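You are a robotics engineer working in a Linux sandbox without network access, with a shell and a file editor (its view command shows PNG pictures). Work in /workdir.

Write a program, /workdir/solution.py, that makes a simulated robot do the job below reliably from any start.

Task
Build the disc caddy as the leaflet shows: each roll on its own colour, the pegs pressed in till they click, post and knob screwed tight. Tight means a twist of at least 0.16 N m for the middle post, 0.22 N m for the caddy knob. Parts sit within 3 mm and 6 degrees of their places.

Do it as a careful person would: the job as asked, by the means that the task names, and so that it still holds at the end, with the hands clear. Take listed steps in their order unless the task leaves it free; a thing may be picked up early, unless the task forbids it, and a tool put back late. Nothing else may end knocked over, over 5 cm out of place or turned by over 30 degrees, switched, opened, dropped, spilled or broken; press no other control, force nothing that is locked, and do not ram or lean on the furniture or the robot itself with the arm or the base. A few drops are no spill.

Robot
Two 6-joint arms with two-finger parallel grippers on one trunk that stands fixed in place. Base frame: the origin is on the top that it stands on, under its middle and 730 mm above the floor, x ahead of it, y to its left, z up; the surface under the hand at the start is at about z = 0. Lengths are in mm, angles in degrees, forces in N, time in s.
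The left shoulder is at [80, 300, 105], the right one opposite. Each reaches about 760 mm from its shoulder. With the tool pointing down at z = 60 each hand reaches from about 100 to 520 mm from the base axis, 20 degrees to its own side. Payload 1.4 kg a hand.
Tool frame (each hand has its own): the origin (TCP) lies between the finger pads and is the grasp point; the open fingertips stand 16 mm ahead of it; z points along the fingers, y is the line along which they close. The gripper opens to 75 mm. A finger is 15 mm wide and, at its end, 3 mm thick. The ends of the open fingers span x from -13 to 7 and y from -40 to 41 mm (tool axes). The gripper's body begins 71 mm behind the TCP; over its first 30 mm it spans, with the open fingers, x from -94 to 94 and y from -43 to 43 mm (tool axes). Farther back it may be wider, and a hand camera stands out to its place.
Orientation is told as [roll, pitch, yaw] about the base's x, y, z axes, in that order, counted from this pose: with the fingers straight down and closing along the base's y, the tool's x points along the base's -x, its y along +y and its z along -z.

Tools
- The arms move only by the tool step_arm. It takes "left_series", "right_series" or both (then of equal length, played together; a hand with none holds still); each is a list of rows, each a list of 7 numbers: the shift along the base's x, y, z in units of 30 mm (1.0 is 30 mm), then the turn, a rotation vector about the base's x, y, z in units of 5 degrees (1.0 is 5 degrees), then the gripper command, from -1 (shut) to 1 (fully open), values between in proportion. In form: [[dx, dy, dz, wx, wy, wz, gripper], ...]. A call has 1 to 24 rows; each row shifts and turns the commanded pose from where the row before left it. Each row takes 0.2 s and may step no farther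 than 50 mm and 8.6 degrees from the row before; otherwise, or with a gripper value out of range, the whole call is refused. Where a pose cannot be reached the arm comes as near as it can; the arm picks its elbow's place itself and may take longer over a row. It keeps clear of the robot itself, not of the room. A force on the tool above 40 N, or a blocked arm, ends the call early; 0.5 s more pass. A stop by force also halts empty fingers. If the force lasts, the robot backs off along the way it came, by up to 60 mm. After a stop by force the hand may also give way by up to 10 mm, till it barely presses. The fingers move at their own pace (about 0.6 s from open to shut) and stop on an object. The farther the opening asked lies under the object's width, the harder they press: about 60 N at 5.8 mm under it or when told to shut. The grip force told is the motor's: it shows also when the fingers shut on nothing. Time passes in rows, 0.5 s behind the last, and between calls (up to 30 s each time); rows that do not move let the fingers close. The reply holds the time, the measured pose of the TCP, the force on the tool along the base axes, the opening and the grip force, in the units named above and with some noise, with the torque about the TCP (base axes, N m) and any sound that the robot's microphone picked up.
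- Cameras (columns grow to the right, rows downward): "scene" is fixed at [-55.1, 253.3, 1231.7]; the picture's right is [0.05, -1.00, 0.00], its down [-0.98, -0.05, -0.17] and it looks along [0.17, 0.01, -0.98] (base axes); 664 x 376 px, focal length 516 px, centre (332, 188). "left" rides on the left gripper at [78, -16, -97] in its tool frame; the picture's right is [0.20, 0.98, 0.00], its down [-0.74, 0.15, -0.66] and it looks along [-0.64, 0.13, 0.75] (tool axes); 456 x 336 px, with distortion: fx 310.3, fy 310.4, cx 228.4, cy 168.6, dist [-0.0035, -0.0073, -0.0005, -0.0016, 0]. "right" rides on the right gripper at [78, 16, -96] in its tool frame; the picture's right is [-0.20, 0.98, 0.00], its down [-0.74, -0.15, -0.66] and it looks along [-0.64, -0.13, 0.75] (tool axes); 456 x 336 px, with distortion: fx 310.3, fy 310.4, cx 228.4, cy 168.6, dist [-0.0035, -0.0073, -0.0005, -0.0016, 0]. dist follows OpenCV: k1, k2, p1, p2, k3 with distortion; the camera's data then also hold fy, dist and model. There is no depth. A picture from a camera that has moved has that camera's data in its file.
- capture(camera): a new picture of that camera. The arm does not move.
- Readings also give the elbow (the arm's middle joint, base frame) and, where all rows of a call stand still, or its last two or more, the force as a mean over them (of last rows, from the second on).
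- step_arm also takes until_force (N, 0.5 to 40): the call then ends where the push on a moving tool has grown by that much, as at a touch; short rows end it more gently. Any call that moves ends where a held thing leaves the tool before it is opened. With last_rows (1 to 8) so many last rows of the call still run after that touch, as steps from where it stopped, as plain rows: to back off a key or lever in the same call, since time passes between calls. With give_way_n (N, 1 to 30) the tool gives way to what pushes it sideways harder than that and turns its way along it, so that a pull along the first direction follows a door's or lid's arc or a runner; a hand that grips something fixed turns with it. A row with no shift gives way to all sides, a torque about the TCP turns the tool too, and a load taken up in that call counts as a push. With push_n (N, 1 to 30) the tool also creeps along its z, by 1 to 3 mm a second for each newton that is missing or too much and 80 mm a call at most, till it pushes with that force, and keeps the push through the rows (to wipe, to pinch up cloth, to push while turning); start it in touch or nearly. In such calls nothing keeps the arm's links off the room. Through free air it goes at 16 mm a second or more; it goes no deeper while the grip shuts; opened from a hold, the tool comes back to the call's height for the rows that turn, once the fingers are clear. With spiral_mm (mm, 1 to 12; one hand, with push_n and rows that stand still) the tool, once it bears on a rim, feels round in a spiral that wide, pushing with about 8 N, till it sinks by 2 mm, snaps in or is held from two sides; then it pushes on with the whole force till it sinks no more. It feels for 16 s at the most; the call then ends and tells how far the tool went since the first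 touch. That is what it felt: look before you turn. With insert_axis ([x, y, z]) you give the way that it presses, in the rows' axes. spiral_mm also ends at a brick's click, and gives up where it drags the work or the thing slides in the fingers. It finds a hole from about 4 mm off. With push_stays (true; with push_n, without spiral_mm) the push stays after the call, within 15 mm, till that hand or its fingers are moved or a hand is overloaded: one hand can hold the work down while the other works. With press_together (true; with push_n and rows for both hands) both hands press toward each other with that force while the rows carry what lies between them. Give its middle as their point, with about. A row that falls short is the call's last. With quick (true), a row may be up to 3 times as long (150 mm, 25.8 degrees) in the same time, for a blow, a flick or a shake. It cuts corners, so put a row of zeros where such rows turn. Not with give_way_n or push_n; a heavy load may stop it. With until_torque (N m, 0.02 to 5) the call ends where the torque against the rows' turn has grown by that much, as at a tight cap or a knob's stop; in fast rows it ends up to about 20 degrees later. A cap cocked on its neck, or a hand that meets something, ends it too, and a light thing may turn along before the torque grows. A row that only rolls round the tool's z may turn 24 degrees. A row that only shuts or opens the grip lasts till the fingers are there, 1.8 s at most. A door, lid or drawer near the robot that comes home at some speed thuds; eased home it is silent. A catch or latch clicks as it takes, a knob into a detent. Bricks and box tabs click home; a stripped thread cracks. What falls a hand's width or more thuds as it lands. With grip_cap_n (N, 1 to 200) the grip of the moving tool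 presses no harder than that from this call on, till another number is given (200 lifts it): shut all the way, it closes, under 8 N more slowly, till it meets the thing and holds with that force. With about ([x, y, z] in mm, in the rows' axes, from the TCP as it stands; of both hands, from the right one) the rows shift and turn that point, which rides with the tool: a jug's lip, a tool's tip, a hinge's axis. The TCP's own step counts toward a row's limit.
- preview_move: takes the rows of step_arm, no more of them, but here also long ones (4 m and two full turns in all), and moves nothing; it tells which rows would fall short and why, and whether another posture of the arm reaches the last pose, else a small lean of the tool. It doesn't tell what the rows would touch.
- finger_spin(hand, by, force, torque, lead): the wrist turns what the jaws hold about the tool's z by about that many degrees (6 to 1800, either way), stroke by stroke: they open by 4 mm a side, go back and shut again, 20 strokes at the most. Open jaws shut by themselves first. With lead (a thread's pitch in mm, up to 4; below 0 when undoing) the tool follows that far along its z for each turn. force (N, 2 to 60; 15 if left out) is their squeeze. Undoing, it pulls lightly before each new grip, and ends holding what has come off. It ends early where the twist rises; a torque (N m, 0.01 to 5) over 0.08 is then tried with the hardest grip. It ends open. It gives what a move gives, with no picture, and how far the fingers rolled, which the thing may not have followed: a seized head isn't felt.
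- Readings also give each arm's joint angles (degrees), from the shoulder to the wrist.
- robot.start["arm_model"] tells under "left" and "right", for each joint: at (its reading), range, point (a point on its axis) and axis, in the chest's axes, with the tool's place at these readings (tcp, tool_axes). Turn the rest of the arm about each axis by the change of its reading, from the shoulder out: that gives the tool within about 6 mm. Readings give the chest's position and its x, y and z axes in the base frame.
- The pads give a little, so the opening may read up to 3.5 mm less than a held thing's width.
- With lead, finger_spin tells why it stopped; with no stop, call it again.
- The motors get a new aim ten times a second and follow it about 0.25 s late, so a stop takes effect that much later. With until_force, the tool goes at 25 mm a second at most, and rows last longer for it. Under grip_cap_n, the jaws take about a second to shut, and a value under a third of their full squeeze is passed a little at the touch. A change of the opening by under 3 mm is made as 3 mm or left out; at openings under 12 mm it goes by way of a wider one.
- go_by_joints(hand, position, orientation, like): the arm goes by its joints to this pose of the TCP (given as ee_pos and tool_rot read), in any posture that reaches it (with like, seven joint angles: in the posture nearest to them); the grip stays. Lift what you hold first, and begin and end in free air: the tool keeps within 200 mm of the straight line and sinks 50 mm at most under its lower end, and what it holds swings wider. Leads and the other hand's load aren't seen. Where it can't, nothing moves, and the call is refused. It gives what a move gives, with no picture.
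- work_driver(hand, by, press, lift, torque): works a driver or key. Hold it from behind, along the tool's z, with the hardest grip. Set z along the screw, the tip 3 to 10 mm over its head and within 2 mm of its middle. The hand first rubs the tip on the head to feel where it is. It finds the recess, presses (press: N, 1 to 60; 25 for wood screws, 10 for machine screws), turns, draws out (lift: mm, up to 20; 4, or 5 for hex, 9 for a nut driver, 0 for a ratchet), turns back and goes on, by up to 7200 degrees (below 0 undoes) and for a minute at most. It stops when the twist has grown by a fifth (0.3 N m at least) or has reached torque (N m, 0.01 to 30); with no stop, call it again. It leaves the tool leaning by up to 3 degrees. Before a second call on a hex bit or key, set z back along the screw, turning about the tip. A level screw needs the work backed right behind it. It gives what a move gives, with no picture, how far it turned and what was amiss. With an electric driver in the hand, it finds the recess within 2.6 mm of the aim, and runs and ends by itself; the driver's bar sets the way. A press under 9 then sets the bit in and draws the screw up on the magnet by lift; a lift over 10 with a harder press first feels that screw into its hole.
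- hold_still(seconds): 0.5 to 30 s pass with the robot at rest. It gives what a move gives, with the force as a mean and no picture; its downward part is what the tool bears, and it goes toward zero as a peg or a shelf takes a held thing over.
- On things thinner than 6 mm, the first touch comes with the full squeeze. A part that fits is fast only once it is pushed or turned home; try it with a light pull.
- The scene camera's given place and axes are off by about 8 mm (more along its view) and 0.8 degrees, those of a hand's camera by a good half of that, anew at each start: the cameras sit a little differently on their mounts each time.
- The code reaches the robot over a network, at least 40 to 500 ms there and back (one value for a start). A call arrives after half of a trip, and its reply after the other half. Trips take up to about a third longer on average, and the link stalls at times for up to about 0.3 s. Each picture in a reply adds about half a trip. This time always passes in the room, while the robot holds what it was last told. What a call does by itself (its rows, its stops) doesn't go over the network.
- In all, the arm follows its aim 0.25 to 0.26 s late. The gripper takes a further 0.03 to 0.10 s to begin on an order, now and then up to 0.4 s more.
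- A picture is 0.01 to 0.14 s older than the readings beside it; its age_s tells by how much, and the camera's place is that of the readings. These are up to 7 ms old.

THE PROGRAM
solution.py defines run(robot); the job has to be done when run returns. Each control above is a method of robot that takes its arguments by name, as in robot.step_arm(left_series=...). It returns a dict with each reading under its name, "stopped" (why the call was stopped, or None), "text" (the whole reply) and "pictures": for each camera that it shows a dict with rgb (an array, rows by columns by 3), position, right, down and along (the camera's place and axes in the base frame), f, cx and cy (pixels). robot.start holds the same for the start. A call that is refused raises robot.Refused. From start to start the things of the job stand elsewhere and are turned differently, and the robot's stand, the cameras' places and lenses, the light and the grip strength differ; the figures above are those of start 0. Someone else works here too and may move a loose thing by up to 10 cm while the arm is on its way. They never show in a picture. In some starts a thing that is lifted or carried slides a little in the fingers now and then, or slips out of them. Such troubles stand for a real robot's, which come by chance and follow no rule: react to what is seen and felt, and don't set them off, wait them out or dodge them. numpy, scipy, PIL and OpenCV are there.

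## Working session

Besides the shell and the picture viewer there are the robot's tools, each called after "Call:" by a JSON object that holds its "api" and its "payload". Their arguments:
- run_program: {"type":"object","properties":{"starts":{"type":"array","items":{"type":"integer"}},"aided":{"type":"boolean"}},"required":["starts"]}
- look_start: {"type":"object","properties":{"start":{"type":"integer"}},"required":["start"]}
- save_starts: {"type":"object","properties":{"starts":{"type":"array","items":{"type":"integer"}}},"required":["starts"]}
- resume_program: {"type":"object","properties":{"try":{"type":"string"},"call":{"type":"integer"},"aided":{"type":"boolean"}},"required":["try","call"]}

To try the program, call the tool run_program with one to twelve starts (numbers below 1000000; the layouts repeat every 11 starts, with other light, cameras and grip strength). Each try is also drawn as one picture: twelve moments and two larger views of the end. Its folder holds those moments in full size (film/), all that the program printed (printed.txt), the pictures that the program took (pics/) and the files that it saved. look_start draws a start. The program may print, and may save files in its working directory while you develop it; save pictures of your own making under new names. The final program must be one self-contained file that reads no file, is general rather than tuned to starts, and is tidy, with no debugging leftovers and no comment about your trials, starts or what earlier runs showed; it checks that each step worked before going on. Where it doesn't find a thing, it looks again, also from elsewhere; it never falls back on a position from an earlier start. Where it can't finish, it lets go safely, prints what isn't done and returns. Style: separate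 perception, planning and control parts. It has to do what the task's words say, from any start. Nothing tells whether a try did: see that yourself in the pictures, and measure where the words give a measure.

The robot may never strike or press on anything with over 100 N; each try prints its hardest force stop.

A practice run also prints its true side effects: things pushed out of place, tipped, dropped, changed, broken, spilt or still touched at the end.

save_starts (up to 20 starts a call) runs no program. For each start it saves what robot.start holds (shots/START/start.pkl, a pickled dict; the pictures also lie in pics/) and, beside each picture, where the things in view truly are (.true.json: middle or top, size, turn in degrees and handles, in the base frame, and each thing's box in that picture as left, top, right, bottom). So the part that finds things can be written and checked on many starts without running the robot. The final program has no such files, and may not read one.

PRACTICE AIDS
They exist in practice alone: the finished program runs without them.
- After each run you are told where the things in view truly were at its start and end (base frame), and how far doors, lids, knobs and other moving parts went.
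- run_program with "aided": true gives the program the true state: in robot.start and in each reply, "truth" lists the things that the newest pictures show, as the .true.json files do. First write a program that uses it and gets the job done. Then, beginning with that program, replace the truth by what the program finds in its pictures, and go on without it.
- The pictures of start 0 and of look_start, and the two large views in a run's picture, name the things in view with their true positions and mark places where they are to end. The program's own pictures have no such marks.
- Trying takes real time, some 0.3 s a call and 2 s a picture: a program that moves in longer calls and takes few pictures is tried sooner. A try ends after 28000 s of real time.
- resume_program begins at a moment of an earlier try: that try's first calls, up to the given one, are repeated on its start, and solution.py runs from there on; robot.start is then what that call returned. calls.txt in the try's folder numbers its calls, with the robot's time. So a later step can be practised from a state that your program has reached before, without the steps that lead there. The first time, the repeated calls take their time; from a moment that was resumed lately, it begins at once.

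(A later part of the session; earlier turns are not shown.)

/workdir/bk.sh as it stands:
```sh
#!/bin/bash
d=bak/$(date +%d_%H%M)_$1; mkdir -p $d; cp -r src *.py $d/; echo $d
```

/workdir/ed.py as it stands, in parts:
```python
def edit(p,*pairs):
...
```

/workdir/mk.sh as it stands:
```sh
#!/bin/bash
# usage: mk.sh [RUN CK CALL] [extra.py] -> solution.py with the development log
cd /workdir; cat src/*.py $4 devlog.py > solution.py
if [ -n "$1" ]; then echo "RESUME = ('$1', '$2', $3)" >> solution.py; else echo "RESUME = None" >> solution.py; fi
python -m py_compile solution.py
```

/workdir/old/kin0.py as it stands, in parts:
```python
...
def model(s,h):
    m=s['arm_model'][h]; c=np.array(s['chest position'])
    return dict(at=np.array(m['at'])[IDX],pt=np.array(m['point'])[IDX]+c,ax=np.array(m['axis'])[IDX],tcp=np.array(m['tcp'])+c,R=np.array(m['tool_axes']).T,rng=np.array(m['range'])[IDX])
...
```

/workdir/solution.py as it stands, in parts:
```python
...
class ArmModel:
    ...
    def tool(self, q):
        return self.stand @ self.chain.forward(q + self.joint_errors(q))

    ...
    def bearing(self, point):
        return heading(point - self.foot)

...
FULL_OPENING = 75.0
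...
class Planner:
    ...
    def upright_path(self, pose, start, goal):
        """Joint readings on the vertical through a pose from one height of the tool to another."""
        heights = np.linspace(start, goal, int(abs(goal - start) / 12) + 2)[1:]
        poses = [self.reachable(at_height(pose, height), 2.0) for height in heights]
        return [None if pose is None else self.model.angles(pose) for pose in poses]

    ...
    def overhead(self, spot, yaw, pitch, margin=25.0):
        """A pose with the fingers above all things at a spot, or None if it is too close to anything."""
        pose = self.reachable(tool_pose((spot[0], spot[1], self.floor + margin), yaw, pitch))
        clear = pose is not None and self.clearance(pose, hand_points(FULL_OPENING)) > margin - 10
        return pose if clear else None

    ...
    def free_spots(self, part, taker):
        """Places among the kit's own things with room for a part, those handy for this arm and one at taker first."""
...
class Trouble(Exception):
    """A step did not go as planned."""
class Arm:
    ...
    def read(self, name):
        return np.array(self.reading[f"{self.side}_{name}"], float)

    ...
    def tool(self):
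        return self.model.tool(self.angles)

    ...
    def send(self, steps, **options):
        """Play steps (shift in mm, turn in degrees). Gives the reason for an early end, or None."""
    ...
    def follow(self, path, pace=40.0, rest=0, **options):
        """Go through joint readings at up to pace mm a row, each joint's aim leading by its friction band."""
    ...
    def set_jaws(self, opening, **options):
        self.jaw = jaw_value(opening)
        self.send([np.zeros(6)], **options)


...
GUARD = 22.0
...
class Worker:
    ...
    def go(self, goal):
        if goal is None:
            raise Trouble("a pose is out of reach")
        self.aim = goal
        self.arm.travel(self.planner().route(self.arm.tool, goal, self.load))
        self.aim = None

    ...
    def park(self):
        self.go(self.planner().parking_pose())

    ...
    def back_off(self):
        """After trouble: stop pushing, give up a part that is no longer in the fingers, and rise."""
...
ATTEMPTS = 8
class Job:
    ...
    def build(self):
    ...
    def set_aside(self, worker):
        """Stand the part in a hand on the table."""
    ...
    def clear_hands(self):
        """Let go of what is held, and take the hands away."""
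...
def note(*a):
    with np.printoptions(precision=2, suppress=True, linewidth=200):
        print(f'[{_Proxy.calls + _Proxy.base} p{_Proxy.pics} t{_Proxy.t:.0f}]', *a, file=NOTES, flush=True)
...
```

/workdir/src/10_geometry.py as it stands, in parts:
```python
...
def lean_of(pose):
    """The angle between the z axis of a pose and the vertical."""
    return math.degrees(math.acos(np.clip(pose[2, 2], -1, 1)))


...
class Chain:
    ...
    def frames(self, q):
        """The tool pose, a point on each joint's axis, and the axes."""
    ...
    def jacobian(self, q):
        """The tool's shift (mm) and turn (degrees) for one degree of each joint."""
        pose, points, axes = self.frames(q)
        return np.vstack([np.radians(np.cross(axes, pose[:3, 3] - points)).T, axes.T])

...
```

```bash
cd /workdir && cat ed.py && python - <<'E'
from ed import edit
edit('60',('''        self.jaw = -1.0
        self.send([np.zeros(6)] * 8)
        return self.opening > 4
''','''        self.jaw = -1.0
        for _ in range(3):
            if not self.send([np.zeros(6)] * 8):
                break
        return self.opening > 4
'''))
edit('70',('''    def confirm(self, part, gap, below, above):''','''    def lay_down(self, spot):
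        """Lower the held part, however it hangs, till it meets the table, and let go."""
        planner = self.planner()
        self.go(planner.overhead(spot, self.arm.model.bearing(spot), 0))
        self.arm.follow(planner.upright_path(self.arm.tool, self.arm.tool[2, 3], 20), 20, 1, until_force=GUARD / 2)
        self.arm.set_jaws(FULL_OPENING)
        self.part.last_seen, self.part = spot, None

    def confirm(self, part, gap, below, above):'''))
edit('80',('''    def clear_hands(self):
        """Let go of what is held, and take the hands away."""
        for worker in (self.builder, self.helper):
            for step in (worker.back_off, lambda: worker.part and self.set_aside(worker), worker.park):
                try:
                    step()
                except (Trouble, self.robot.Refused) as trouble:
                    print(f"Trouble: {trouble}")
''','''    def clear_hand(self, worker):
        """Put down what a hand still holds, upright if that can be done, and take the hand away."""
        with self.tolerating_trouble():
            worker.back_off()
            if worker.part is not None:
                self.set_aside(worker)
        if worker.part is not None:
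            for spot in worker.planner().free_spots(worker.part, worker.arm.model.foot)[:ATTEMPTS]:
                with self.tolerating_trouble():
                    worker.lay_down(spot)
                    break
        with self.tolerating_trouble():
            worker.park()
'''),
('''    def persist(self, step, *arguments):
        """Do a step; after trouble, back off and try again."""
        for attempt in range(ATTEMPTS):
            try:
                for worker in (self.helper, self.builder) if attempt else ():
                    worker.back_off()
                return step(*arguments)
            except (Trouble, self.robot.Refused) as trouble:
                print(f"Trouble: {trouble}")
                note("TROUBLE", trouble)  # DEV
        raise Trouble("too much trouble with one step")
''','''    @contextlib.contextmanager
    def tolerating_trouble(self):
        try:
            yield
        except (Trouble, self.robot.Refused) as trouble:
            print(f"Trouble: {trouble}")
            note("TROUBLE", trouble)  # DEV

    def persist(self, step, *arguments):
        """Do a step; after trouble, back off and try again."""
        for attempt in range(ATTEMPTS):
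            with self.tolerating_trouble():
                for worker in (self.helper, self.builder) if attempt else ():
                    worker.back_off()
                return step(*arguments)
        raise Trouble("giving up after too many attempts at one step")
'''),
('''    try:
        job.build()
    except Trouble as trouble:
        print(f"Giving up: {trouble}")
    job.clear_hands()
''','''    try:
        with job.tolerating_trouble():
            job.build()
    finally:
        for worker in (job.builder, job.helper):
            job.clear_hand(worker)
'''))
edit('00',('import copy\n','import contextlib\nimport copy\n'))
E
cat > final.sh <<'E'
#!/bin/bash
# builds the tidy solution.py (no development log)
cd /workdir; cat src/*.py | grep -v '# DEV$' > solution.py
python - <<'P'
import ast,re
s=open('/workdir/solution.py').read(); t=ast.parse(s)
names=set()
for n in ast.walk(t):
    if isinstance(n,(ast.FunctionDef,ast.ClassDef)): names.add(n.name)
    elif isinstance(n,ast.Name) and isinstance(n.ctx,ast.Store): names.add(n.id)
    elif isinstance(n,ast.Attribute) and isinstance(n.ctx,ast.Store): names.add(n.attr)
    elif isinstance(n,ast.arg): names.add(n.arg)
    elif isinstance(n,ast.alias): names.add((n.asname or n.name).split('.')[0])
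print('used once:',sorted(n for n in names if len(re.findall(r'\b'+n+r'\b',s))<2))
print('lines',s.count('\n'),'longest',max(map(len,s.split('\n'))),'over 120:',sum(len(l)>120 for l in s.split('\n')), 'dev words:',re.findall(r'\bnote\(|checkpoint|resumed|DEV',s))
P
E
chmod +x final.sh; ./final.sh; ./mk.sh; python fake.py 0 2>&1 | tail -3
```

```text
def edit(p,*pairs):
    p='/workdir/src/'+p if not p.startswith('/') else p
    import glob; p=glob.glob(p+'*')[0]
    s=open(p).read()
    for a,b in pairs:
        assert s.count(a)==1,(p,a,s.count(a))
        s=s.replace(a,b)
    open(p,'w').write(s)
used once: ['jacobian', 'lean_of']
lines 2197 longest 127 over 120: 13 dev words: []
    job.clear_hands(); print(s,'t',round(robot.t),'calls',robot.calls,'pv',getattr(robot,'previews',0),'cpu',round(time.time()-t0),robot.worst,flush=True); return job
    ^^^^^^^^^^^^^^^
AttributeError: 'Job' object has no attribute 'clear_hands'. Did you mean: 'clear_hand'?
```

```bash
cd /workdir && sed -i 's/job.clear_hands();/job.clear_hand(job.builder); job.clear_hand(job.helper);/' fake.py && grep -n "clear_hands\|jacobian\|lean_of" *.py src/* | grep -v "^solution" | cut -c1-100; python - <<'E'
from ed import edit
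edit('10',('''def lean_of(pose):
    """The angle between the z axis of a pose and the vertical."""
    return math.degrees(math.acos(np.clip(pose[2, 2], -1, 1)))


''',''),('''    def jacobian(self, q):
        """The tool's shift (mm) and turn (degrees) for one degree of each joint."""
        pose, points, axes = self.frames(q)
        return np.vstack([np.radians(np.cross(axes, pose[:3, 3] - points)).T, axes.T])

''',''))
E
./mk.sh; python fake.py 0 2>&1 | tail -3; cat f_pegs.py f_rod.py; wc -l fake.py
```

```text
t11.py:11:    print(round(s,2),p[:3,3],f.pose[:3,3],round(lean_of(f.pose),1),round(f.support,2),f.co
t15.py:6:    print(round(s,2),p[:3,3],f.pose[:3,3],round(lean_of(f.pose),1),round(f.support,2),f.cou
t57.py:14:            J=ch.jacobian(q); return np.degrees(J[:3].T@np.array(r['left_ft_force'])/1000)
t58.py:7:    cmd=functools.reduce(nudged,np.array(rows,float),cmd); q=ch.inverse(rp(r)); J=ch.jacobi
src/10_geometry.py:91:def lean_of(pose):
src/10_geometry.py:150:    def jacobian(self, q):
   cal 8
0 t 911 calls 444 pv 74 cpu 36 {'joint': (1.6, 'pink roll', 93), 'hand': (7.8, 'collar', 393), 'load': (8.3, 'peg', 348)}

_mount=Job.mount
def _m(self,part):
    if part.kind is LID: raise SystemExit_()
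    _mount(self,part)
class SystemExit_(Exception): pass
Job.mount=_m
Arm.clicked=False

_pick=Worker.pick; _done=[]
def _p(self,part,grip):
    if part.kind is POST and not _done:
        _done.append(1); w=POST.grip_width; POST.grip_width=8
        _pick(self,part,grip@pose_of(-40*UP)); POST.grip_width=w
        self.arm.glide(raised(self.arm.tool,40)); self.held=grip
        raise Trouble('injected')
    _pick(self,part,grip)
Worker.pick=_p
_al=Worker.align
def _a(self,needed=True):
    _al(self,needed)
    if self.part.kind in (POST,LID,COLLAR,KNOB): self.seat=shifted(self.seat,[1.6,1.6,0])
Worker.align=_a
87 fake.py
```

Call:
{"api": "run_program", "payload": {"starts": [49,50,51,52,53,54,55,56,57,58,59,60]}}

```text
start 49: the program ran to its end; ended at 1395 s after 897 calls; force stops 0; side effects: none; picture: runs/045_start49/film.png
truly, at the start (base frame, mm): caddy base middle [298.0, 257.0, 18.0], turned -81.0 degrees; disc roll middle [337.0, -38.0, 24.0], turned 119.0 degrees; disc roll middle [122.0, 160.0, 24.0], turned 117.0 degrees; disc roll middle [252.0, 74.0, 24.0], turned 88.0 degrees; disc roll middle [156.0, 62.0, 24.0], turned 56.0 degrees; disc roll middle [370.0, 69.0, 24.0], turned 111.0 degrees; caddy lid middle [414.0, 531.0, 13.0], turned 82.0 degrees; brass collar middle [436.0, 86.0, 8.0], turned 100.0 degrees; guide peg middle [184.0, 581.0, 48.0], turned 58.0 degrees; guide peg middle [163.0, 548.0, 48.0], turned 58.0 degrees; guide peg middle [141.0, 514.0, 48.0], turned 58.0 degrees; guide peg middle [120.0, 480.0, 48.0], turned 58.0 degrees; guide peg middle [98.0, 447.0, 48.0], turned 58.0 degrees; middle post middle [437.0, -74.0, 72.0], turned 79.0 degrees; caddy knob middle [176.0, -55.0, 19.0], turned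 89.0 degrees; blossom disc middle [381.0, -288.0, 35.0], turned -90.0 degrees
truly, at the end (base frame, mm): caddy base middle [298.0, 257.0, 18.0], turned -81.0 degrees; disc roll middle [241.0, 249.0, 46.0], turned 40.0 degrees; disc roll middle [288.0, 200.0, 46.0], turned 153.0 degrees; disc roll middle [349.0, 231.0, 46.0], turned 154.0 degrees; disc roll middle [338.0, 298.0, 46.0], turned 127.0 degrees; disc roll middle [271.0, 310.0, 46.0], turned -132.0 degrees; caddy lid middle [298.0, 256.0, 127.0], turned 40.0 degrees; brass collar middle [298.0, 256.0, 148.0], turned 102.0 degrees; guide peg middle [375.0, 300.0, 64.0], turned -5.0 degrees; guide peg middle [362.0, 197.0, 64.0], turned -28.0 degrees; guide peg middle [260.0, 177.0, 64.0], turned -42.0 degrees; guide peg middle [210.0, 268.0, 64.0], turned -69.0 degrees; guide peg middle [281.0, 343.0, 64.0], turned -40.0 degrees; guide peg middle [384.0, 240.0, 64.0], turned 16.0 degrees; guide peg middle [308.0, 169.0, 64.0], turned -21.0 degrees; guide peg middle [218.0, 220.0, 64.0], turned -25.0 degrees
The caddy is built.

start 50: the program ran to its end; ended at 1312 s after 990 calls; force stops 0; side effects: none; picture: runs/045_start50/film.png
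truly, at the start (base frame, mm): caddy base middle [248.0, 312.0, 18.0], turned -97.0 degrees; disc roll middle [270.0, 44.0, 24.0], turned 84.0 degrees; disc roll middle [156.0, 136.0, 24.0], turned 78.0 degrees; disc roll middle [254.0, 148.0, 24.0], turned 94.0 degrees; disc roll middle [190.0, 52.0, 24.0], turned 84.0 degrees; disc roll middle [374.0, 140.0, 24.0], turned 101.0 degrees; caddy lid middle [385.0, 576.0, 13.0], turned 86.0 degrees; brass collar middle [352.0, 52.0, 8.0], turned 107.0 degrees; guide peg middle [95.0, 658.0, 48.0], turned 104.0 degrees; guide peg middle [105.0, 619.0, 48.0], turned 104.0 degrees; guide peg middle [114.0, 581.0, 48.0], turned 104.0 degrees; guide peg middle [124.0, 542.0, 48.0], turned 104.0 degrees; guide peg middle [134.0, 503.0, 48.0], turned 104.0 degrees; guide peg middle [141.0, 670.0, 48.0], turned 104.0 degrees; guide peg middle [151.0, 631.0, 48.0], turned 104.0 degrees; guide peg middle [161.0, 592.0, 48.0], turned 104.0 degrees
truly, at the end (base frame, mm): caddy base middle [248.0, 312.0, 18.0], turned -97.0 degrees; disc roll middle [191.0, 320.0, 46.0], turned -103.0 degrees; disc roll middle [223.0, 259.0, 46.0], turned 64.0 degrees; disc roll middle [290.0, 272.0, 46.0], turned 132.0 degrees; disc roll middle [299.0, 339.0, 46.0], turned 141.0 degrees; disc roll middle [237.0, 368.0, 46.0], turned -171.0 degrees; caddy lid middle [248.0, 312.0, 127.0], turned 49.0 degrees; brass collar middle [248.0, 312.0, 148.0], turned 150.0 degrees; guide peg middle [293.0, 236.0, 64.0], turned 74.0 degrees; guide peg middle [190.0, 245.0, 64.0], turned 30.0 degrees; guide peg middle [167.0, 347.0, 65.0], turned 88.0 degrees; guide peg middle [256.0, 400.0, 64.0], turned 29.0 degrees; guide peg middle [311.0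, 374.0, 64.0], turned 50.0 degrees; guide peg middle [334.0, 332.0, 64.0], turned -103.0 degrees; guide peg middle [327.0, 272.0, 64.0], turned 43.0 degrees; guide peg middle [234.0, 225.0, 64.0], turned 11.0 degrees
The caddy is built.

start 51: the program ran to its end; ended at 1368 s after 942 calls; force stops 0; side effects: none; picture: runs/045_start51/film.png
truly, at the start (base frame, mm): caddy base middle [281.0, 265.0, 18.0], turned -92.0 degrees; disc roll middle [305.0, 21.0, 24.0], turned 81.0 degrees; disc roll middle [94.0, 136.0, 24.0], turned 126.0 degrees; disc roll middle [303.0, 98.0, 24.0], turned 82.0 degrees; disc roll middle [195.0, -8.0, 24.0], turned 98.0 degrees; disc roll middle [392.0, 84.0, 24.0], turned 108.0 degrees; caddy lid middle [406.0, 522.0, 13.0], turned 89.0 degrees; brass collar middle [399.0, 4.0, 8.0], turned 110.0 degrees; guide peg middle [208.0, 626.0, 48.0], turned 69.0 degrees; guide peg middle [194.0, 589.0, 48.0], turned 69.0 degrees; guide peg middle [180.0, 552.0, 48.0], turned 69.0 degrees; guide peg middle [165.0, 514.0, 48.0], turned 69.0 degrees; guide peg middle [151.0, 477.0, 48.0], turned 69.0 degrees; middle post middle [319.0, -95.0, 72.0], turned 92.0 degrees; caddy knob middle [183.0, -99.0, 19.0], turned 108.0 degrees; blossom disc middle [381.0, -288.0, 35.0], turned -90.0 degrees
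truly, at the end (base frame, mm): caddy base middle [281.0, 265.0, 18.0], turned -92.0 degrees; disc roll middle [223.0, 267.0, 46.0], turned 0.0 degrees; disc roll middle [262.0, 210.0, 46.0], turned 168.0 degrees; disc roll middle [326.0, 231.0, 46.0], turned 127.0 degrees; disc roll middle [328.0, 298.0, 46.0], turned 176.0 degrees; disc roll middle [265.0, 321.0, 46.0], turned -152.0 degrees; caddy lid middle [281.0, 265.0, 127.0], turned 47.0 degrees; brass collar middle [281.0, 265.0, 148.0], turned 147.0 degrees; guide peg middle [365.0, 292.0, 64.0], turned 80.0 degrees; guide peg middle [333.0, 194.0, 64.0], turned 5.0 degrees; guide peg middle [229.0, 194.0, 64.0], turned 10.0 degrees; guide peg middle [197.0, 293.0, 64.0], turned 34.0 degrees; guide peg middle [281.0, 354.0, 64.0], turned 14.0 degrees; guide peg middle [363.0, 232.0, 64.0], turned 55.0 degrees; guide peg middle [274.0, 177.0, 64.0], turned -18.0 degrees; guide peg middle [195.0, 244.0, 64.0], turned 68.0 degrees
Trouble: the green roll is not where it was
The caddy is built.

start 52: the program ran to its end; ended at 1346 s after 959 calls; force stops 0; side effects: none; picture: runs/045_start52/film.png
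truly, at the start (base frame, mm): caddy base middle [283.0, 153.0, 18.0], turned -83.0 degrees; disc roll middle [295.0, -97.0, 24.0], turned 89.0 degrees; disc roll middle [106.0, 83.0, 24.0], turned 96.0 degrees; disc roll middle [264.0, -15.0, 24.0], turned 115.0 degrees; disc roll middle [159.0, -103.0, 24.0], turned 69.0 degrees; disc roll middle [368.0, -12.0, 24.0], turned 88.0 degrees; caddy lid middle [419.0, 441.0, 13.0], turned 86.0 degrees; brass collar middle [385.0, -79.0, 8.0], turned 109.0 degrees; guide peg middle [146.0, 507.0, 48.0], turned 112.0 degrees; guide peg middle [161.0, 470.0, 48.0], turned 112.0 degrees; guide peg middle [176.0, 433.0, 48.0], turned 112.0 degrees; guide peg middle [192.0, 396.0, 48.0], turned 112.0 degrees; guide peg middle [207.0, 359.0, 48.0], turned 112.0 degrees; guide peg middle [190.0, 525.0, 48.0], turned 112.0 degrees; guide peg middle [205.0, 488.0, 48.0], turned 112.0 degrees; guide peg middle [221.0, 451.0, 48.0], turned 112.0 degrees
truly, at the end (base frame, mm): caddy base middle [282.0, 154.0, 18.0], turned -83.0 degrees; disc roll middle [224.0, 146.0, 46.0], turned 15.0 degrees; disc roll middle [271.0, 98.0, 46.0], turned 116.0 degrees; disc roll middle [333.0, 126.0, 46.0], turned -176.0 degrees; disc roll middle [324.0, 193.0, 46.0], turned 148.0 degrees; disc roll middle [258.0, 205.0, 46.0], turned -151.0 degrees; caddy lid middle [283.0, 153.0, 127.0], turned 33.0 degrees; brass collar middle [283.0, 154.0, 148.0], turned 124.0 degrees; guide peg middle [345.0, 92.0, 64.0], turned 58.0 degrees; guide peg middle [243.0, 74.0, 64.0], turned -2.0 degrees; guide peg middle [195.0, 167.0, 64.0], turned -5.0 degrees; guide peg middle [268.0, 241.0, 64.0], turned 28.0 degrees; guide peg middle [328.0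, 229.0, 64.0], turned 46.0 degrees; guide peg middle [361.0, 194.0, 64.0], turned 112.0 degrees; guide peg middle [369.0, 134.0, 64.0], turned 20.0 degrees; guide peg middle [291.0, 66.0, 64.0], turned -3.0 degrees
The caddy is built.

start 53: the program ran to its end; ended at 1665 s after 1082 calls; force stops 0; side effects: none; picture: runs/045_start53/film.png
truly, at the start (base frame, mm): caddy base middle [260.0, 47.0, 18.0], turned -88.0 degrees; disc roll middle [294.0, -179.0, 24.0], turned 75.0 degrees; disc roll middle [154.0, -114.0, 24.0], turned 102.0 degrees; disc roll middle [291.0, -107.0, 24.0], turned 88.0 degrees; disc roll middle [168.0, -195.0, 24.0], turned 83.0 degrees; disc roll middle [396.0, -104.0, 24.0], turned 94.0 degrees; caddy lid middle [482.0, 301.0, 13.0], turned 99.0 degrees; brass collar middle [375.0, -166.0, 8.0], turned 85.0 degrees; guide peg middle [200.0, 376.0, 48.0], turned 74.0 degrees; guide peg middle [189.0, 338.0, 48.0], turned 74.0 degrees; guide peg middle [177.0, 299.0, 48.0], turned 74.0 degrees; guide peg middle [166.0, 261.0, 48.0], turned 74.0 degrees; guide peg middle [155.0, 222.0, 48.0], turned 74.0 degrees; guide peg middle [246.0, 362.0, 48.0], turned 74.0 degrees; guide peg middle [235.0, 324.0, 48.0], turned 74.0 degrees; guide peg middle [223.0, 286.0, 48.0], turned 74.0 degrees
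truly, at the end (base frame, mm): caddy base middle [260.0, 47.0, 18.0], turned -88.0 degrees; disc roll middle [203.0, 46.0, 46.0], turned 133.0 degrees; disc roll middle [244.0, -8.0, 46.0], turned 60.0 degrees; disc roll middle [309.0, 15.0, 46.0], turned 74.0 degrees; disc roll middle [306.0, 83.0, 46.0], turned 85.0 degrees; disc roll middle [241.0, 102.0, 46.0], turned 42.0 degrees; caddy lid middle [261.0, 47.0, 127.0], turned 48.0 degrees; brass collar middle [260.0, 47.0, 148.0], turned 60.0 degrees; guide peg middle [343.0, 80.0, 64.0], turned -48.0 degrees; guide peg middle [255.0, 135.0, 64.0], turned -26.0 degrees; guide peg middle [175.0, 69.0, 64.0], turned -32.0 degrees; guide peg middle [213.0, -27.0, 64.0], turned -31.0 degrees; guide peg middle [317.0, -21.0, 64.0], turned 46.0 degrees; guide peg middle [313.0, 118.0, 64.0], turned -28.0 degrees; guide peg middle [209.0, 119.0, 64.0], turned 46.0 degrees; guide peg middle [176.0, 21.0, 64.0], turned -20.0 degrees
The caddy is built.

start 54: the program ran to its end; ended at 1405 s after 937 calls; force stops 0; side effects: none; picture: runs/045_start54/film.png
truly, at the start (base frame, mm): caddy base middle [297.0, 262.0, 18.0], turned -93.0 degrees; disc roll middle [290.0, 10.0, 24.0], turned 77.0 degrees; disc roll middle [125.0, 133.0, 24.0], turned 101.0 degrees; disc roll middle [273.0, 84.0, 24.0], turned 86.0 degrees; disc roll middle [187.0, 2.0, 24.0], turned 50.0 degrees; disc roll middle [384.0, 95.0, 24.0], turned 72.0 degrees; caddy lid middle [433.0, 531.0, 13.0], turned 90.0 degrees; brass collar middle [352.0, -2.0, 8.0], turned 79.0 degrees; guide peg middle [121.0, 588.0, 48.0], turned 108.0 degrees; guide peg middle [133.0, 550.0, 48.0], turned 108.0 degrees; guide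 peg middle [146.0, 512.0, 48.0], turned 108.0 degrees; guide peg middle [158.0, 474.0, 48.0], turned 108.0 degrees; guide peg middle [167.0, 603.0, 48.0], turned 108.0 degrees; guide peg middle [179.0, 565.0, 48.0], turned 108.0 degrees; guide peg middle [191.0, 527.0, 48.0], turned 108.0 degrees; guide peg middle [204.0, 489.0, 48.0], turned 108.0 degrees
truly, at the end (base frame, mm): caddy base middle [297.0, 262.0, 18.0], turned -93.0 degrees; disc roll middle [239.0, 264.0, 46.0], turned -1.0 degrees; disc roll middle [275.0, 207.0, 46.0], turned 129.0 degrees; disc roll middle [340.0, 225.0, 46.0], turned 134.0 degrees; disc roll middle [346.0, 292.0, 46.0], turned 117.0 degrees; disc roll middle [282.0, 318.0, 46.0], turned 169.0 degrees; caddy lid middle [297.0, 263.0, 127.0], turned 49.0 degrees; brass collar middle [297.0, 262.0, 148.0], turned -175.0 degrees; guide peg middle [347.0, 190.0, 64.0], turned 34.0 degrees; guide peg middle [243.0, 192.0, 64.0], turned 1.0 degrees; guide peg middle [213.0, 291.0, 64.0], turned -25.0 degrees; guide peg middle [298.0, 350.0, 64.0], turned 53.0 degrees; guide peg middle [381.0, 288.0, 64.0], turned 79.0 degrees; guide peg middle [378.0, 227.0, 64.0], turned 43.0 degrees; guide peg middle [289.0, 174.0, 64.0], turned 16.0 degrees; guide peg middle [211.0, 243.0, 64.0], turned 20.0 degrees
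Trouble: the lid is not where it was
The caddy is built.

start 55: the program ran to its end; ended at 1508 s after 1027 calls; force stops 0; side effects: none; picture: runs/045_start55/film.png
truly, at the start (base frame, mm): caddy base middle [283.0, 427.0, 18.0], turned -92.0 degrees; disc roll middle [227.0, 147.0, 24.0], turned 96.0 degrees; disc roll middle [172.0, 244.0, 24.0], turned 96.0 degrees; disc roll middle [243.0, 248.0, 24.0], turned 85.0 degrees; disc roll middle [114.0, 126.0, 24.0], turned 86.0 degrees; disc roll middle [351.0, 251.0, 24.0], turned 100.0 degrees; caddy lid middle [321.0, 715.0, 13.0], turned 97.0 degrees; brass collar middle [365.0, 179.0, 8.0], turned 81.0 degrees; guide peg middle [72.0, 715.0, 48.0], turned 90.0 degrees; guide peg middle [72.0, 675.0, 48.0], turned 90.0 degrees; guide peg middle [72.0, 635.0, 48.0], turned 90.0 degrees; guide peg middle [72.0, 595.0, 48.0], turned 90.0 degrees; guide peg middle [72.0, 555.0, 48.0], turned 90.0 degrees; guide peg middle [120.0, 715.0, 48.0], turned 90.0 degrees; guide peg middle [120.0, 675.0, 48.0], turned 90.0 degrees; guide peg middle [120.0, 635.0, 48.0], turned 90.0 degrees
truly, at the end (base frame, mm): caddy base middle [283.0, 427.0, 18.0], turned -92.0 degrees; disc roll middle [225.0, 428.0, 46.0], turned 126.0 degrees; disc roll middle [262.0, 371.0, 46.0], turned 79.0 degrees; disc roll middle [328.0, 390.0, 46.0], turned 105.0 degrees; disc roll middle [331.0, 458.0, 46.0], turned 157.0 degrees; disc roll middle [266.0, 482.0, 46.0], turned 176.0 degrees; caddy lid middle [283.0, 426.0, 127.0], turned 69.0 degrees; brass collar middle [283.0, 426.0, 148.0], turned 138.0 degrees; guide peg middle [335.0, 355.0, 64.0], turned -76.0 degrees; guide peg middle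 [231.0, 356.0, 64.0], turned 16.0 degrees; guide peg middle [199.0, 455.0, 64.0], turned 50.0 degrees; guide peg middle [283.0, 515.0, 64.0], turned 67.0 degrees; guide peg middle [237.0, 502.0, 64.0], turned 57.0 degrees; guide peg middle [367.0, 454.0, 64.0], turned -60.0 degrees; guide peg middle [365.0, 393.0, 64.0], turned 16.0 degrees; guide peg middle [276.0, 339.0, 64.0], turned 19.0 degrees
Trouble: stopped on the way: stopped in row 5 (left hand): the held thing left the tool; the commanded pose is now the measured one
The caddy is built.

start 56: the program ran to its end; ended at 1270 s after 903 calls; force stops 0; side effects: none; picture: runs/045_start56/film.png
truly, at the start (base frame, mm): caddy base middle [271.0, 271.0, 18.0], turned -95.0 degrees; disc roll middle [274.0, -3.0, 24.0], turned 86.0 degrees; disc roll middle [100.0, 146.0, 24.0], turned 88.0 degrees; disc roll middle [259.0, 116.0, 24.0], turned 91.0 degrees; disc roll middle [122.0, 42.0, 24.0], turned 100.0 degrees; disc roll middle [364.0, 59.0, 24.0], turned 64.0 degrees; caddy lid middle [434.0, 539.0, 13.0], turned 82.0 degrees; brass collar middle [376.0, -11.0, 8.0], turned 64.0 degrees; guide peg middle [171.0, 600.0, 48.0], turned 96.0 degrees; guide peg middle [175.0, 561.0, 48.0], turned 96.0 degrees; guide peg middle [179.0, 521.0, 48.0], turned 96.0 degrees; guide peg middle [183.0, 481.0, 48.0], turned 96.0 degrees; guide peg middle [187.0, 441.0, 48.0], turned 96.0 degrees; guide peg middle [219.0, 605.0, 48.0], turned 96.0 degrees; guide peg middle [223.0, 565.0, 48.0], turned 96.0 degrees; guide peg middle [227.0, 526.0, 48.0], turned 96.0 degrees
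truly, at the end (base frame, mm): caddy base middle [270.0, 271.0, 18.0], turned -95.0 degrees; disc roll middle [212.0, 276.0, 46.0], turned 8.0 degrees; disc roll middle [248.0, 217.0, 46.0], turned 119.0 degrees; disc roll middle [313.0, 233.0, 46.0], turned 135.0 degrees; disc roll middle [319.0, 301.0, 46.0], turned 171.0 degrees; disc roll middle [256.0, 328.0, 46.0], turned 165.0 degrees; caddy lid middle [270.0, 271.0, 127.0], turned 43.0 degrees; brass collar middle [270.0, 271.0, 148.0], turned 103.0 degrees; guide peg middle [319.0, 197.0, 64.0], turned 65.0 degrees; guide peg middle [215.0, 203.0, 64.0], turned 40.0 degrees; guide peg middle [188.0, 303.0, 65.0], turned -28.0 degrees; guide peg middle [275.0, 359.0, 64.0], turned 46.0 degrees; guide peg middle [331.0, 336.0, 64.0], turned 55.0 degrees; guide peg middle [356.0, 294.0, 64.0], turned 76.0 degrees; guide peg middle [350.0, 234.0, 64.0], turned 34.0 degrees; guide peg middle [260.0, 184.0, 64.0], turned 12.0 degrees
The caddy is built.

start 57: the program ran to its end; ended at 1320 s after 891 calls; force stops 0; side effects: none; picture: runs/045_start57/film.png
truly, at the start (base frame, mm): caddy base middle [322.0, 357.0, 18.0], turned -95.0 degrees; disc roll middle [296.0, 115.0, 24.0], turned 97.0 degrees; disc roll middle [134.0, 224.0, 24.0], turned 99.0 degrees; disc roll middle [214.0, 187.0, 24.0], turned 93.0 degrees; disc roll middle [107.0, 121.0, 24.0], turned 54.0 degrees; caddy lid middle [427.0, 602.0, 13.0], turned 86.0 degrees; brass collar middle [354.0, 70.0, 8.0], turned 82.0 degrees; middle post middle [426.0, 43.0, 72.0], turned 93.0 degrees; caddy knob middle [287.0, 11.0, 19.0], turned 87.0 degrees; blossom disc middle [381.0, -187.0, 35.0], turned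 -90.0 degrees; blossom disc middle [343.0, -187.0, 35.0], turned -90.0 degrees; tree foot middle [305.0, -378.0, 16.0], turned -90.0 degrees; leaflet middle [574.0, -317.0, 133.0], turned -90.0 degrees; blossom rack middle [305.0, -187.0, 12.0], turned -90.0 degrees; leaflet middle [573.0, 189.0, 133.0], turned -93.0 degrees; blossom disc middle [362.0, -88.0, 35.0], turned -90.0 degrees
truly, at the end (base frame, mm): caddy base middle [322.0, 357.0, 18.0], turned -95.0 degrees; disc roll middle [265.0, 362.0, 46.0], turned -89.0 degrees; disc roll middle [366.0, 319.0, 46.0], turned 161.0 degrees; disc roll middle [372.0, 388.0, 46.0], turned 131.0 degrees; disc roll middle [309.0, 413.0, 46.0], turned 180.0 degrees; caddy lid middle [323.0, 357.0, 127.0], turned 59.0 degrees; brass collar middle [322.0, 357.0, 148.0], turned 126.0 degrees; guide peg middle [407.0, 380.0, 64.0], turned -67.0 degrees; guide peg middle [240.0, 389.0, 64.0], turned 21.0 degrees; guide peg middle [235.0, 340.0, 64.0], turned 60.0 degrees; guide peg middle [280.0, 434.0, 64.0], turned 38.0 degrees; guide peg middle [383.0, 422.0, 64.0], turned 23.0 degrees; middle post middle [322.0, 357.0, 94.0], turned -155.0 degrees; caddy knob middle [322.0, 357.0, 175.0], turned -165.0 degrees; tree foot middle [305.0, -378.0, 16.0], turned -90.0 degrees; peg block middle [167.0, 625.0, 9.0], turned -105.0 degrees
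Trouble: the blue roll is not where it was
The caddy is built.

start 58: the program ran to its end; ended at 1311 s after 884 calls; force stops 0; side effects: none; picture: runs/045_start58/film.png
truly, at the start (base frame, mm): caddy base middle [297.0, 276.0, 18.0], turned -91.0 degrees; disc roll middle [321.0, 17.0, 24.0], turned 86.0 degrees; disc roll middle [115.0, 109.0, 24.0], turned 126.0 degrees; disc roll middle [290.0, 112.0, 24.0], turned 83.0 degrees; disc roll middle [209.0, 62.0, 24.0], turned 102.0 degrees; disc roll middle [372.0, 121.0, 24.0], turned 73.0 degrees; caddy lid middle [401.0, 532.0, 13.0], turned 95.0 degrees; brass collar middle [393.0, 35.0, 8.0], turned 101.0 degrees; guide peg middle [146.0, 588.0, 48.0], turned 95.0 degrees; guide peg middle [149.0, 548.0, 48.0], turned 95.0 degrees; guide peg middle [153.0, 508.0, 48.0], turned 95.0 degrees; guide peg middle [156.0, 468.0, 48.0], turned 95.0 degrees; guide peg middle [160.0, 429.0, 48.0], turned 95.0 degrees; guide peg middle [194.0, 592.0, 48.0], turned 95.0 degrees; guide peg middle [197.0, 552.0, 48.0], turned 95.0 degrees; guide peg middle [201.0, 512.0, 48.0], turned 95.0 degrees
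truly, at the end (base frame, mm): caddy base middle [296.0, 276.0, 18.0], turned -91.0 degrees; disc roll middle [239.0, 278.0, 46.0], turned 8.0 degrees; disc roll middle [277.0, 222.0, 46.0], turned 132.0 degrees; disc roll middle [342.0, 242.0, 46.0], turned 126.0 degrees; disc roll middle [345.0, 309.0, 46.0], turned 164.0 degrees; disc roll middle [280.0, 332.0, 46.0], turned 167.0 degrees; caddy lid middle [297.0, 276.0, 127.0], turned 53.0 degrees; brass collar middle [296.0, 277.0, 148.0], turned 134.0 degrees; guide peg middle [349.0, 205.0, 64.0], turned 24.0 degrees; guide peg middle [245.0, 204.0, 64.0], turned -6.0 degrees; guide peg middle [212.0, 303.0, 64.0], turned 60.0 degrees; guide peg middle [296.0, 365.0, 65.0], turned 42.0 degrees; guide peg middle [353.0, 344.0, 64.0], turned 12.0 degrees; guide peg middle [380.0, 305.0, 64.0], turned 49.0 degrees; guide peg middle [379.0, 244.0, 64.0], turned 35.0 degrees; guide peg middle [291.0, 188.0, 64.0], turned 9.0 degrees
The caddy is built.

start 59: the program ran to its end; ended at 1477 s after 898 calls; force stops 0; side effects: none; picture: runs/045_start59/film.png
truly, at the start (base frame, mm): caddy base middle [318.0, 265.0, 18.0], turned -88.0 degrees; disc roll middle [307.0, -5.0, 24.0], turned 89.0 degrees; disc roll middle [124.0, 135.0, 24.0], turned 84.0 degrees; disc roll middle [205.0, 107.0, 24.0], turned 104.0 degrees; disc roll middle [221.0, -4.0, 24.0], turned 100.0 degrees; disc roll middle [295.0, 74.0, 24.0], turned 96.0 degrees; caddy lid middle [432.0, 516.0, 13.0], turned 93.0 degrees; brass collar middle [397.0, 6.0, 8.0], turned 122.0 degrees; guide peg middle [155.0, 556.0, 48.0], turned 66.0 degrees; guide peg middle [138.0, 519.0, 48.0], turned 66.0 degrees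; guide peg middle [122.0, 483.0, 48.0], turned 66.0 degrees; guide peg middle [105.0, 447.0, 48.0], turned 66.0 degrees; guide peg middle [199.0, 536.0, 48.0], turned 66.0 degrees; middle post middle [336.0, -73.0, 72.0], turned 68.0 degrees; caddy knob middle [136.0, 35.0, 19.0], turned 66.0 degrees; blossom disc middle [381.0, -288.0, 35.0], turned -90.0 degrees
truly, at the end (base frame, mm): caddy base middle [318.0, 265.0, 18.0], turned -88.0 degrees; disc roll middle [260.0, 262.0, 46.0], turned 15.0 degrees; disc roll middle [302.0, 209.0, 46.0], turned 122.0 degrees; disc roll middle [367.0, 232.0, 46.0], turned 88.0 degrees; disc roll middle [363.0, 300.0, 46.0], turned 161.0 degrees; disc roll middle [298.0, 319.0, 46.0], turned -147.0 degrees; caddy lid middle [317.0, 265.0, 127.0], turned 60.0 degrees; brass collar middle [318.0, 265.0, 148.0], turned 147.0 degrees; guide peg middle [399.0, 298.0, 64.0], turned 23.0 degrees; guide peg middle [375.0, 197.0, 64.0], turned -27.0 degrees; guide peg middle [271.0, 190.0, 64.0], turned -39.0 degrees; guide peg middle [232.0, 286.0, 64.0], turned 19.0 degrees; guide peg middle [311.0, 353.0, 64.0], turned -36.0 degrees; guide peg middle [402.0, 238.0, 64.0], turned 10.0 degrees; guide peg middle [318.0, 176.0, 64.0], turned -23.0 degrees; guide peg middle [234.0, 237.0, 64.0], turned -21.0 degrees
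The caddy is built.

start 60: the program ran to its end; ended at 1243 s after 907 calls; force stops 0; side effects: none; picture: runs/045_start60/film.png
truly, at the start (base frame, mm): caddy base middle [298.0, 257.0, 18.0], turned -81.0 degrees; disc roll middle [337.0, -38.0, 24.0], turned 119.0 degrees; disc roll middle [122.0, 160.0, 24.0], turned 117.0 degrees; disc roll middle [252.0, 74.0, 24.0], turned 88.0 degrees; disc roll middle [156.0, 62.0, 24.0], turned 56.0 degrees; disc roll middle [370.0, 69.0, 24.0], turned 111.0 degrees; caddy lid middle [414.0, 531.0, 13.0], turned 82.0 degrees; brass collar middle [436.0, 86.0, 8.0], turned 100.0 degrees; guide peg middle [184.0, 581.0, 48.0], turned 58.0 degrees; guide peg middle [163.0, 548.0, 48.0], turned 58.0 degrees; guide peg middle [141.0, 514.0, 48.0], turned 58.0 degrees; guide peg middle [120.0, 480.0, 48.0], turned 58.0 degrees; guide peg middle [98.0, 447.0, 48.0], turned 58.0 degrees; guide peg middle [225.0, 556.0, 48.0], turned 58.0 degrees; guide peg middle [203.0, 522.0, 48.0], turned 58.0 degrees; guide peg middle [182.0, 488.0, 48.0], turned 58.0 degrees
truly, at the end (base frame, mm): caddy base middle [298.0, 257.0, 18.0], turned -81.0 degrees; disc roll middle [240.0, 248.0, 46.0], turned 38.0 degrees; disc roll middle [289.0, 199.0, 46.0], turned 152.0 degrees; disc roll middle [350.0, 231.0, 46.0], turned 69.0 degrees; disc roll middle [338.0, 298.0, 46.0], turned 126.0 degrees; disc roll middle [272.0, 309.0, 46.0], turned -136.0 degrees; caddy lid middle [297.0, 257.0, 127.0], turned 39.0 degrees; brass collar middle [298.0, 257.0, 148.0], turned 102.0 degrees; guide peg middle [375.0, 300.0, 64.0], turned 7.0 degrees; guide peg middle [362.0, 197.0, 64.0], turned -27.0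 degrees; guide peg middle [260.0, 177.0, 64.0], turned 9.0 degrees; guide peg middle [210.0, 268.0, 64.0], turned -65.0 degrees; guide peg middle [281.0, 343.0, 64.0], turned -37.0 degrees; guide peg middle [384.0, 240.0, 64.0], turned -39.0 degrees; guide peg middle [308.0, 169.0, 65.0], turned -25.0 degrees; guide peg middle [218.0, 220.0, 64.0], turned -25.0 degrees
The caddy is built.
```

```bash
cd /workdir && ./bk.sh w9b >/dev/null; cat fake.py; for s in 49 50 51 52 53 54 55 56 57 58 59 60; do f=runs/045_start$s/notes.txt; echo "$s snaps $(grep -c -E "! step_arm.*(snap|click)" $f) rims $(grep -c ' rim ' $f) cal $(grep -c calibrated $f) picks $(grep -c '] opening' $f) $(grep twists $f | sed 's/.*twists//' | tr '\n' ' ') $(grep -E 'TROUBLE|leant' $f | cut -c1-60| tr '\n' ' ')"; done
```

```text
"""Kinematic stand-in for the robot: true poses instead of pictures; checks reach and clearances along all paths."""
exec(open('/workdir/dev.py').read())
import time
LAY={}
def layout(s):
    T={}
    for f in glob.glob(f'/workdir/shots/{s}/pics/*.true.json'):
        for t in json.load(open(f))['things']: T[(t['name'],*np.round(t['centre'][:2]).tolist())]=t
    g=lambda n:[np.array(t['centre'][:2]) for k,t in T.items() if k[0]==n]
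    yaw=[t['yaw'] for k,t in T.items() if k[0]=='caddy base'][0]
    P=np.array(g('guide peg')); ry=[t['yaw'] for k,t in T.items() if k[0]=='guide peg'][0]
    loc=np.c_[P,np.zeros(len(P))]@rot_z(ry); c=rot_z(ry)@[loc[:,0].max()-80,(loc[:,1].max()+loc[:,1].min())/2,0]
    col=g('brass collar')[0]; rolls=g('disc roll')
    PK={0:((350,84),(227,68)),1:((372,-87),(248,-73)),2:((429,42),(287,11)),8:((316,-195),(261,-208)),9:((400,-290),(230,-280))}
    post,knob=PK.get(s,((col[0]+30,min(col[1],min(r[1] for r in rolls))-70),(270,min(col[1],min(r[1] for r in rolls))-75)))
    return dict(base=standing(g('caddy base')[0],yaw+180),rack=standing(c,ry),rolls=rolls,lid=g('caddy lid')[0],collar=col,post=post,knob=knob)
class Fake:
    class Refused(Exception): pass
    def __init__(s,start):
        s.start=pickle.load(open(f'/workdir/shots/{start}/start.pkl','rb')); s.r={k:v for k,v in s.start.items() if k!='pictures'}; s.t=0; s.job=None; s.worst={}; s.tag=''; s.calls=0; s.turns=0
    def capture(s,camera): s.t+=.5; return s.start
    def preview_move(s,**k): s.t+=.3; s.previews=getattr(s,'previews',0)+1; return dict(text='')
    def step_arm(s,**k):
        side='left' if 'left_series' in k else 'right'; r=dict(s.r); ch=Chain(side); s.calls+=1
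        P=pose_of(r[side+'_ee_pos'],Rotation.from_euler('xyz',r[side+'_tool_rot'],degrees=True).as_matrix()@TOOL_DOWN); r["stopped"]=r["heard"]=None; r["text"]=""
        w=[x for x in (s.job.builder,s.job.helper) if x.arm.side==side][0]; rows=k[side+'_series']; op=(rows[-1][6]+1)*37.5
        if op==0 and r[side+'_opening']>1: op=r[side+'_opening'] if w.part else s.width(w)
        for row in rows:
            st=np.array(row[:6])*[30,30,30,5,5,5]
            assert length(st[:3])<50 and length(st[3:])<8.6,st
            P=nudged(P,st); q=ch.inverse(P); m=joint_margin(q); s.low('joint',m)
            if s.job.world.base.pose is not None and st.any():
                near=[p for p in s.job.world.parts if p.pose is not None and not (p.mounted and length(carry(P,PAD)-p.position-p.kind.grip_height*UP)>40) and length((carry(P,PAD)-p.position)[:2])<45]
                pl=w.planner(*near); s.low('hand',pl.clearance(P,hand_points(round(op),7)))
                if w.part is not None and length((carry(P,w.held[:3,3])-w.seat[:3,3])[:2])>15 and carry(P,w.held[:3,3])[2]>25: s.low('load',pl.clearance(P,w.load))
        if 'spiral_mm' in k: P=raised(P,-w.gap); r['heard']='snap'
        if 'until_torque' in k and w.part is None:
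            s.turns+=1
            if s.turns%3==0: r['stopped']='torque'
        r[side+'_wrist_torque']=[0,0,.5]; r[side+'_opening']=op
        r[side+'_ee_pos']=P[:3,3].tolist(); r[side+'_tool_rot']=Rotation.from_matrix(P[:3,:3]@TOOL_DOWN).as_euler('xyz',degrees=True).tolist()
        s.t+=len(rows)*.2+.9; s.r=r; return r
    def width(s,w):
        pad=carry(w.arm.tool,PAD)
        for p in s.job.world.parts:
            if p.pose is not None and length(pad-p.position-p.kind.grip_height*UP)<12: return p.kind.grip_width-1
        return 0
    def low(s,what,v):
        if v<s.worst.get(what,(99,))[0]: s.worst[what]=(round(v,1),s.tag,s.calls)
def patch(L,robot,verbose):
    g=globals()
    def nt(*a):
        if a[0]=='=====': robot.tag=a[1]
        if verbose and a[0] in verbose: print('   ',*a)
    g['note']=nt; g['checkpoint']=lambda *a,**k:None
    g['find_mount']=lambda v,m,o:m
    g['colour_cast']=lambda v:np.zeros(3)
    Arm.press=lambda a,p,f:setattr(a,'clicked',True)
    g['search_base']=lambda *a:(L['base'],1)
    def calibrate(self,centre):
        self.rise(); self.arm.set_jaws(75); v=self.views_from(self.planner().calibration_poses(centre,8)); print("   cal",len(v))
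        if self.world.base.pose is None: self.world.set_base(L['base'])
        self.arm.calibrated=True; return v
    Worker.calibrate=calibrate
    def take_in(w,views):
        if w.rack.pose is None:
            w.set_rack(L['rack'])
            for p,x in zip([*w.rolls.values(),w.post,w.lid,w.collar,w.knob],[*L['rolls'],L['post'],L['lid'],L['collar'],L['knob']]): p.pose=standing(x)
            w.room.left+=15; w.room.leaflet_foot[:]=np.where(abs(w.room.ys-L['base'][1,3]+40)<200,max(L['base'][0,3]+125,420),520); w.footprints=[t.position[:2] for t in w.things()]
            w.room.leaflet_foot[w.room.ys>L['base'][1,3]+160]=2000
            for x,y,r,_ in w.cylinders(): k=abs(w.room.ys-y)<r+20; w.room.leaflet_foot[k]=np.maximum(w.room.leaflet_foot[k],x+r+15)
    World.take_in=take_in
    World.locate=lambda w,v,p,r=0:p.pose
    
    World.locate_base=lambda w,v,load=None:w.base.pose
    World.locate_held=lambda w,v,t,p,h:h
    def seated(w,v,p,gap): p.pose=w.base.pose@pose_of(p.seat); return p.pose,np.zeros(6)
    World.locate_seated=seated
def simulate(s,verbose=(),change=None):
    robot=Fake(s); L=layout(s%11)
    if change: change(L)
    patch(L,robot,verbose); t0=time.time(); job=robot.job=Job(robot)
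    try: job.build()
    except Trouble as e: print('   gave up',robot.tag,e)
    job.clear_hand(job.builder); job.clear_hand(job.helper); print(s,'t',round(robot.t),'calls',robot.calls,'pv',getattr(robot,'previews',0),'cpu',round(time.time()-t0),robot.worst,flush=True); return job
if __name__=='__main__':
    for s in sys.argv[1].split(','): simulate(int(s),sys.argv[2:])
49 snaps 10 rims 2 cal 1 picks 19  [0.27 0.28 0.45]  [0.19 0.26 0.38 0.43]  
50 snaps 10 rims 0 cal 1 picks 19  [0.22 0.34 0.45]  [0.17 0.37 0.4  0.44]  
51 snaps 10 rims 1 cal 1 picks 19  [0.22 0.31 0.44]  [0.28 0.32 0.44]  [279 p51 t437] TROUBLE the green roll is not where it was 
52 snaps 10 rims 1 cal 2 picks 19  [0.25 0.29 0.4 ]  [0.21 0.32 0.38 0.51]  
53 snaps 10 rims 3 cal 2 picks 21  [0.22 0.32 0.24 0.44]  [0.24 0.36 0.43]  
54 snaps 10 rims 2 cal 1 picks 19  [0.28 0.28 0.6 ]  [0.24 0.29 0.38 0.39 0.47]  [721 p116 t1003] TROUBLE the lid is not where it was 
55 snaps 10 rims 2 cal 1 picks 20  [0.19 0.32 0.59]  [0.19 0.33 0.36 0.47]  [380 p49 t502] TROUBLE stopped on the way: stopped in row 5  
56 snaps 10 rims 0 cal 1 picks 19  [0.24 0.27 0.33 0.34 0.47]  [0.23 0.3  0.42 0.33 0.46]  
57 snaps 10 rims 3 cal 1 picks 19  [0.27 0.25 0.43]  [0.27 0.36 0.44]  [165 p31 t304] TROUBLE the blue roll is not where it was 
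58 snaps 10 rims 0 cal 1 picks 19  [0.3  0.29 0.44]  [0.25 0.29 0.4  0.44]  
59 snaps 10 rims 0 cal 1 picks 19  [0.22 0.3  0.34 0.37]  [0.22 0.35 0.45]  
60 snaps 10 rims 0 cal 1 picks 19  [0.28 0.33 0.52]  [0.23 0.33 0.41 0.51]  
```

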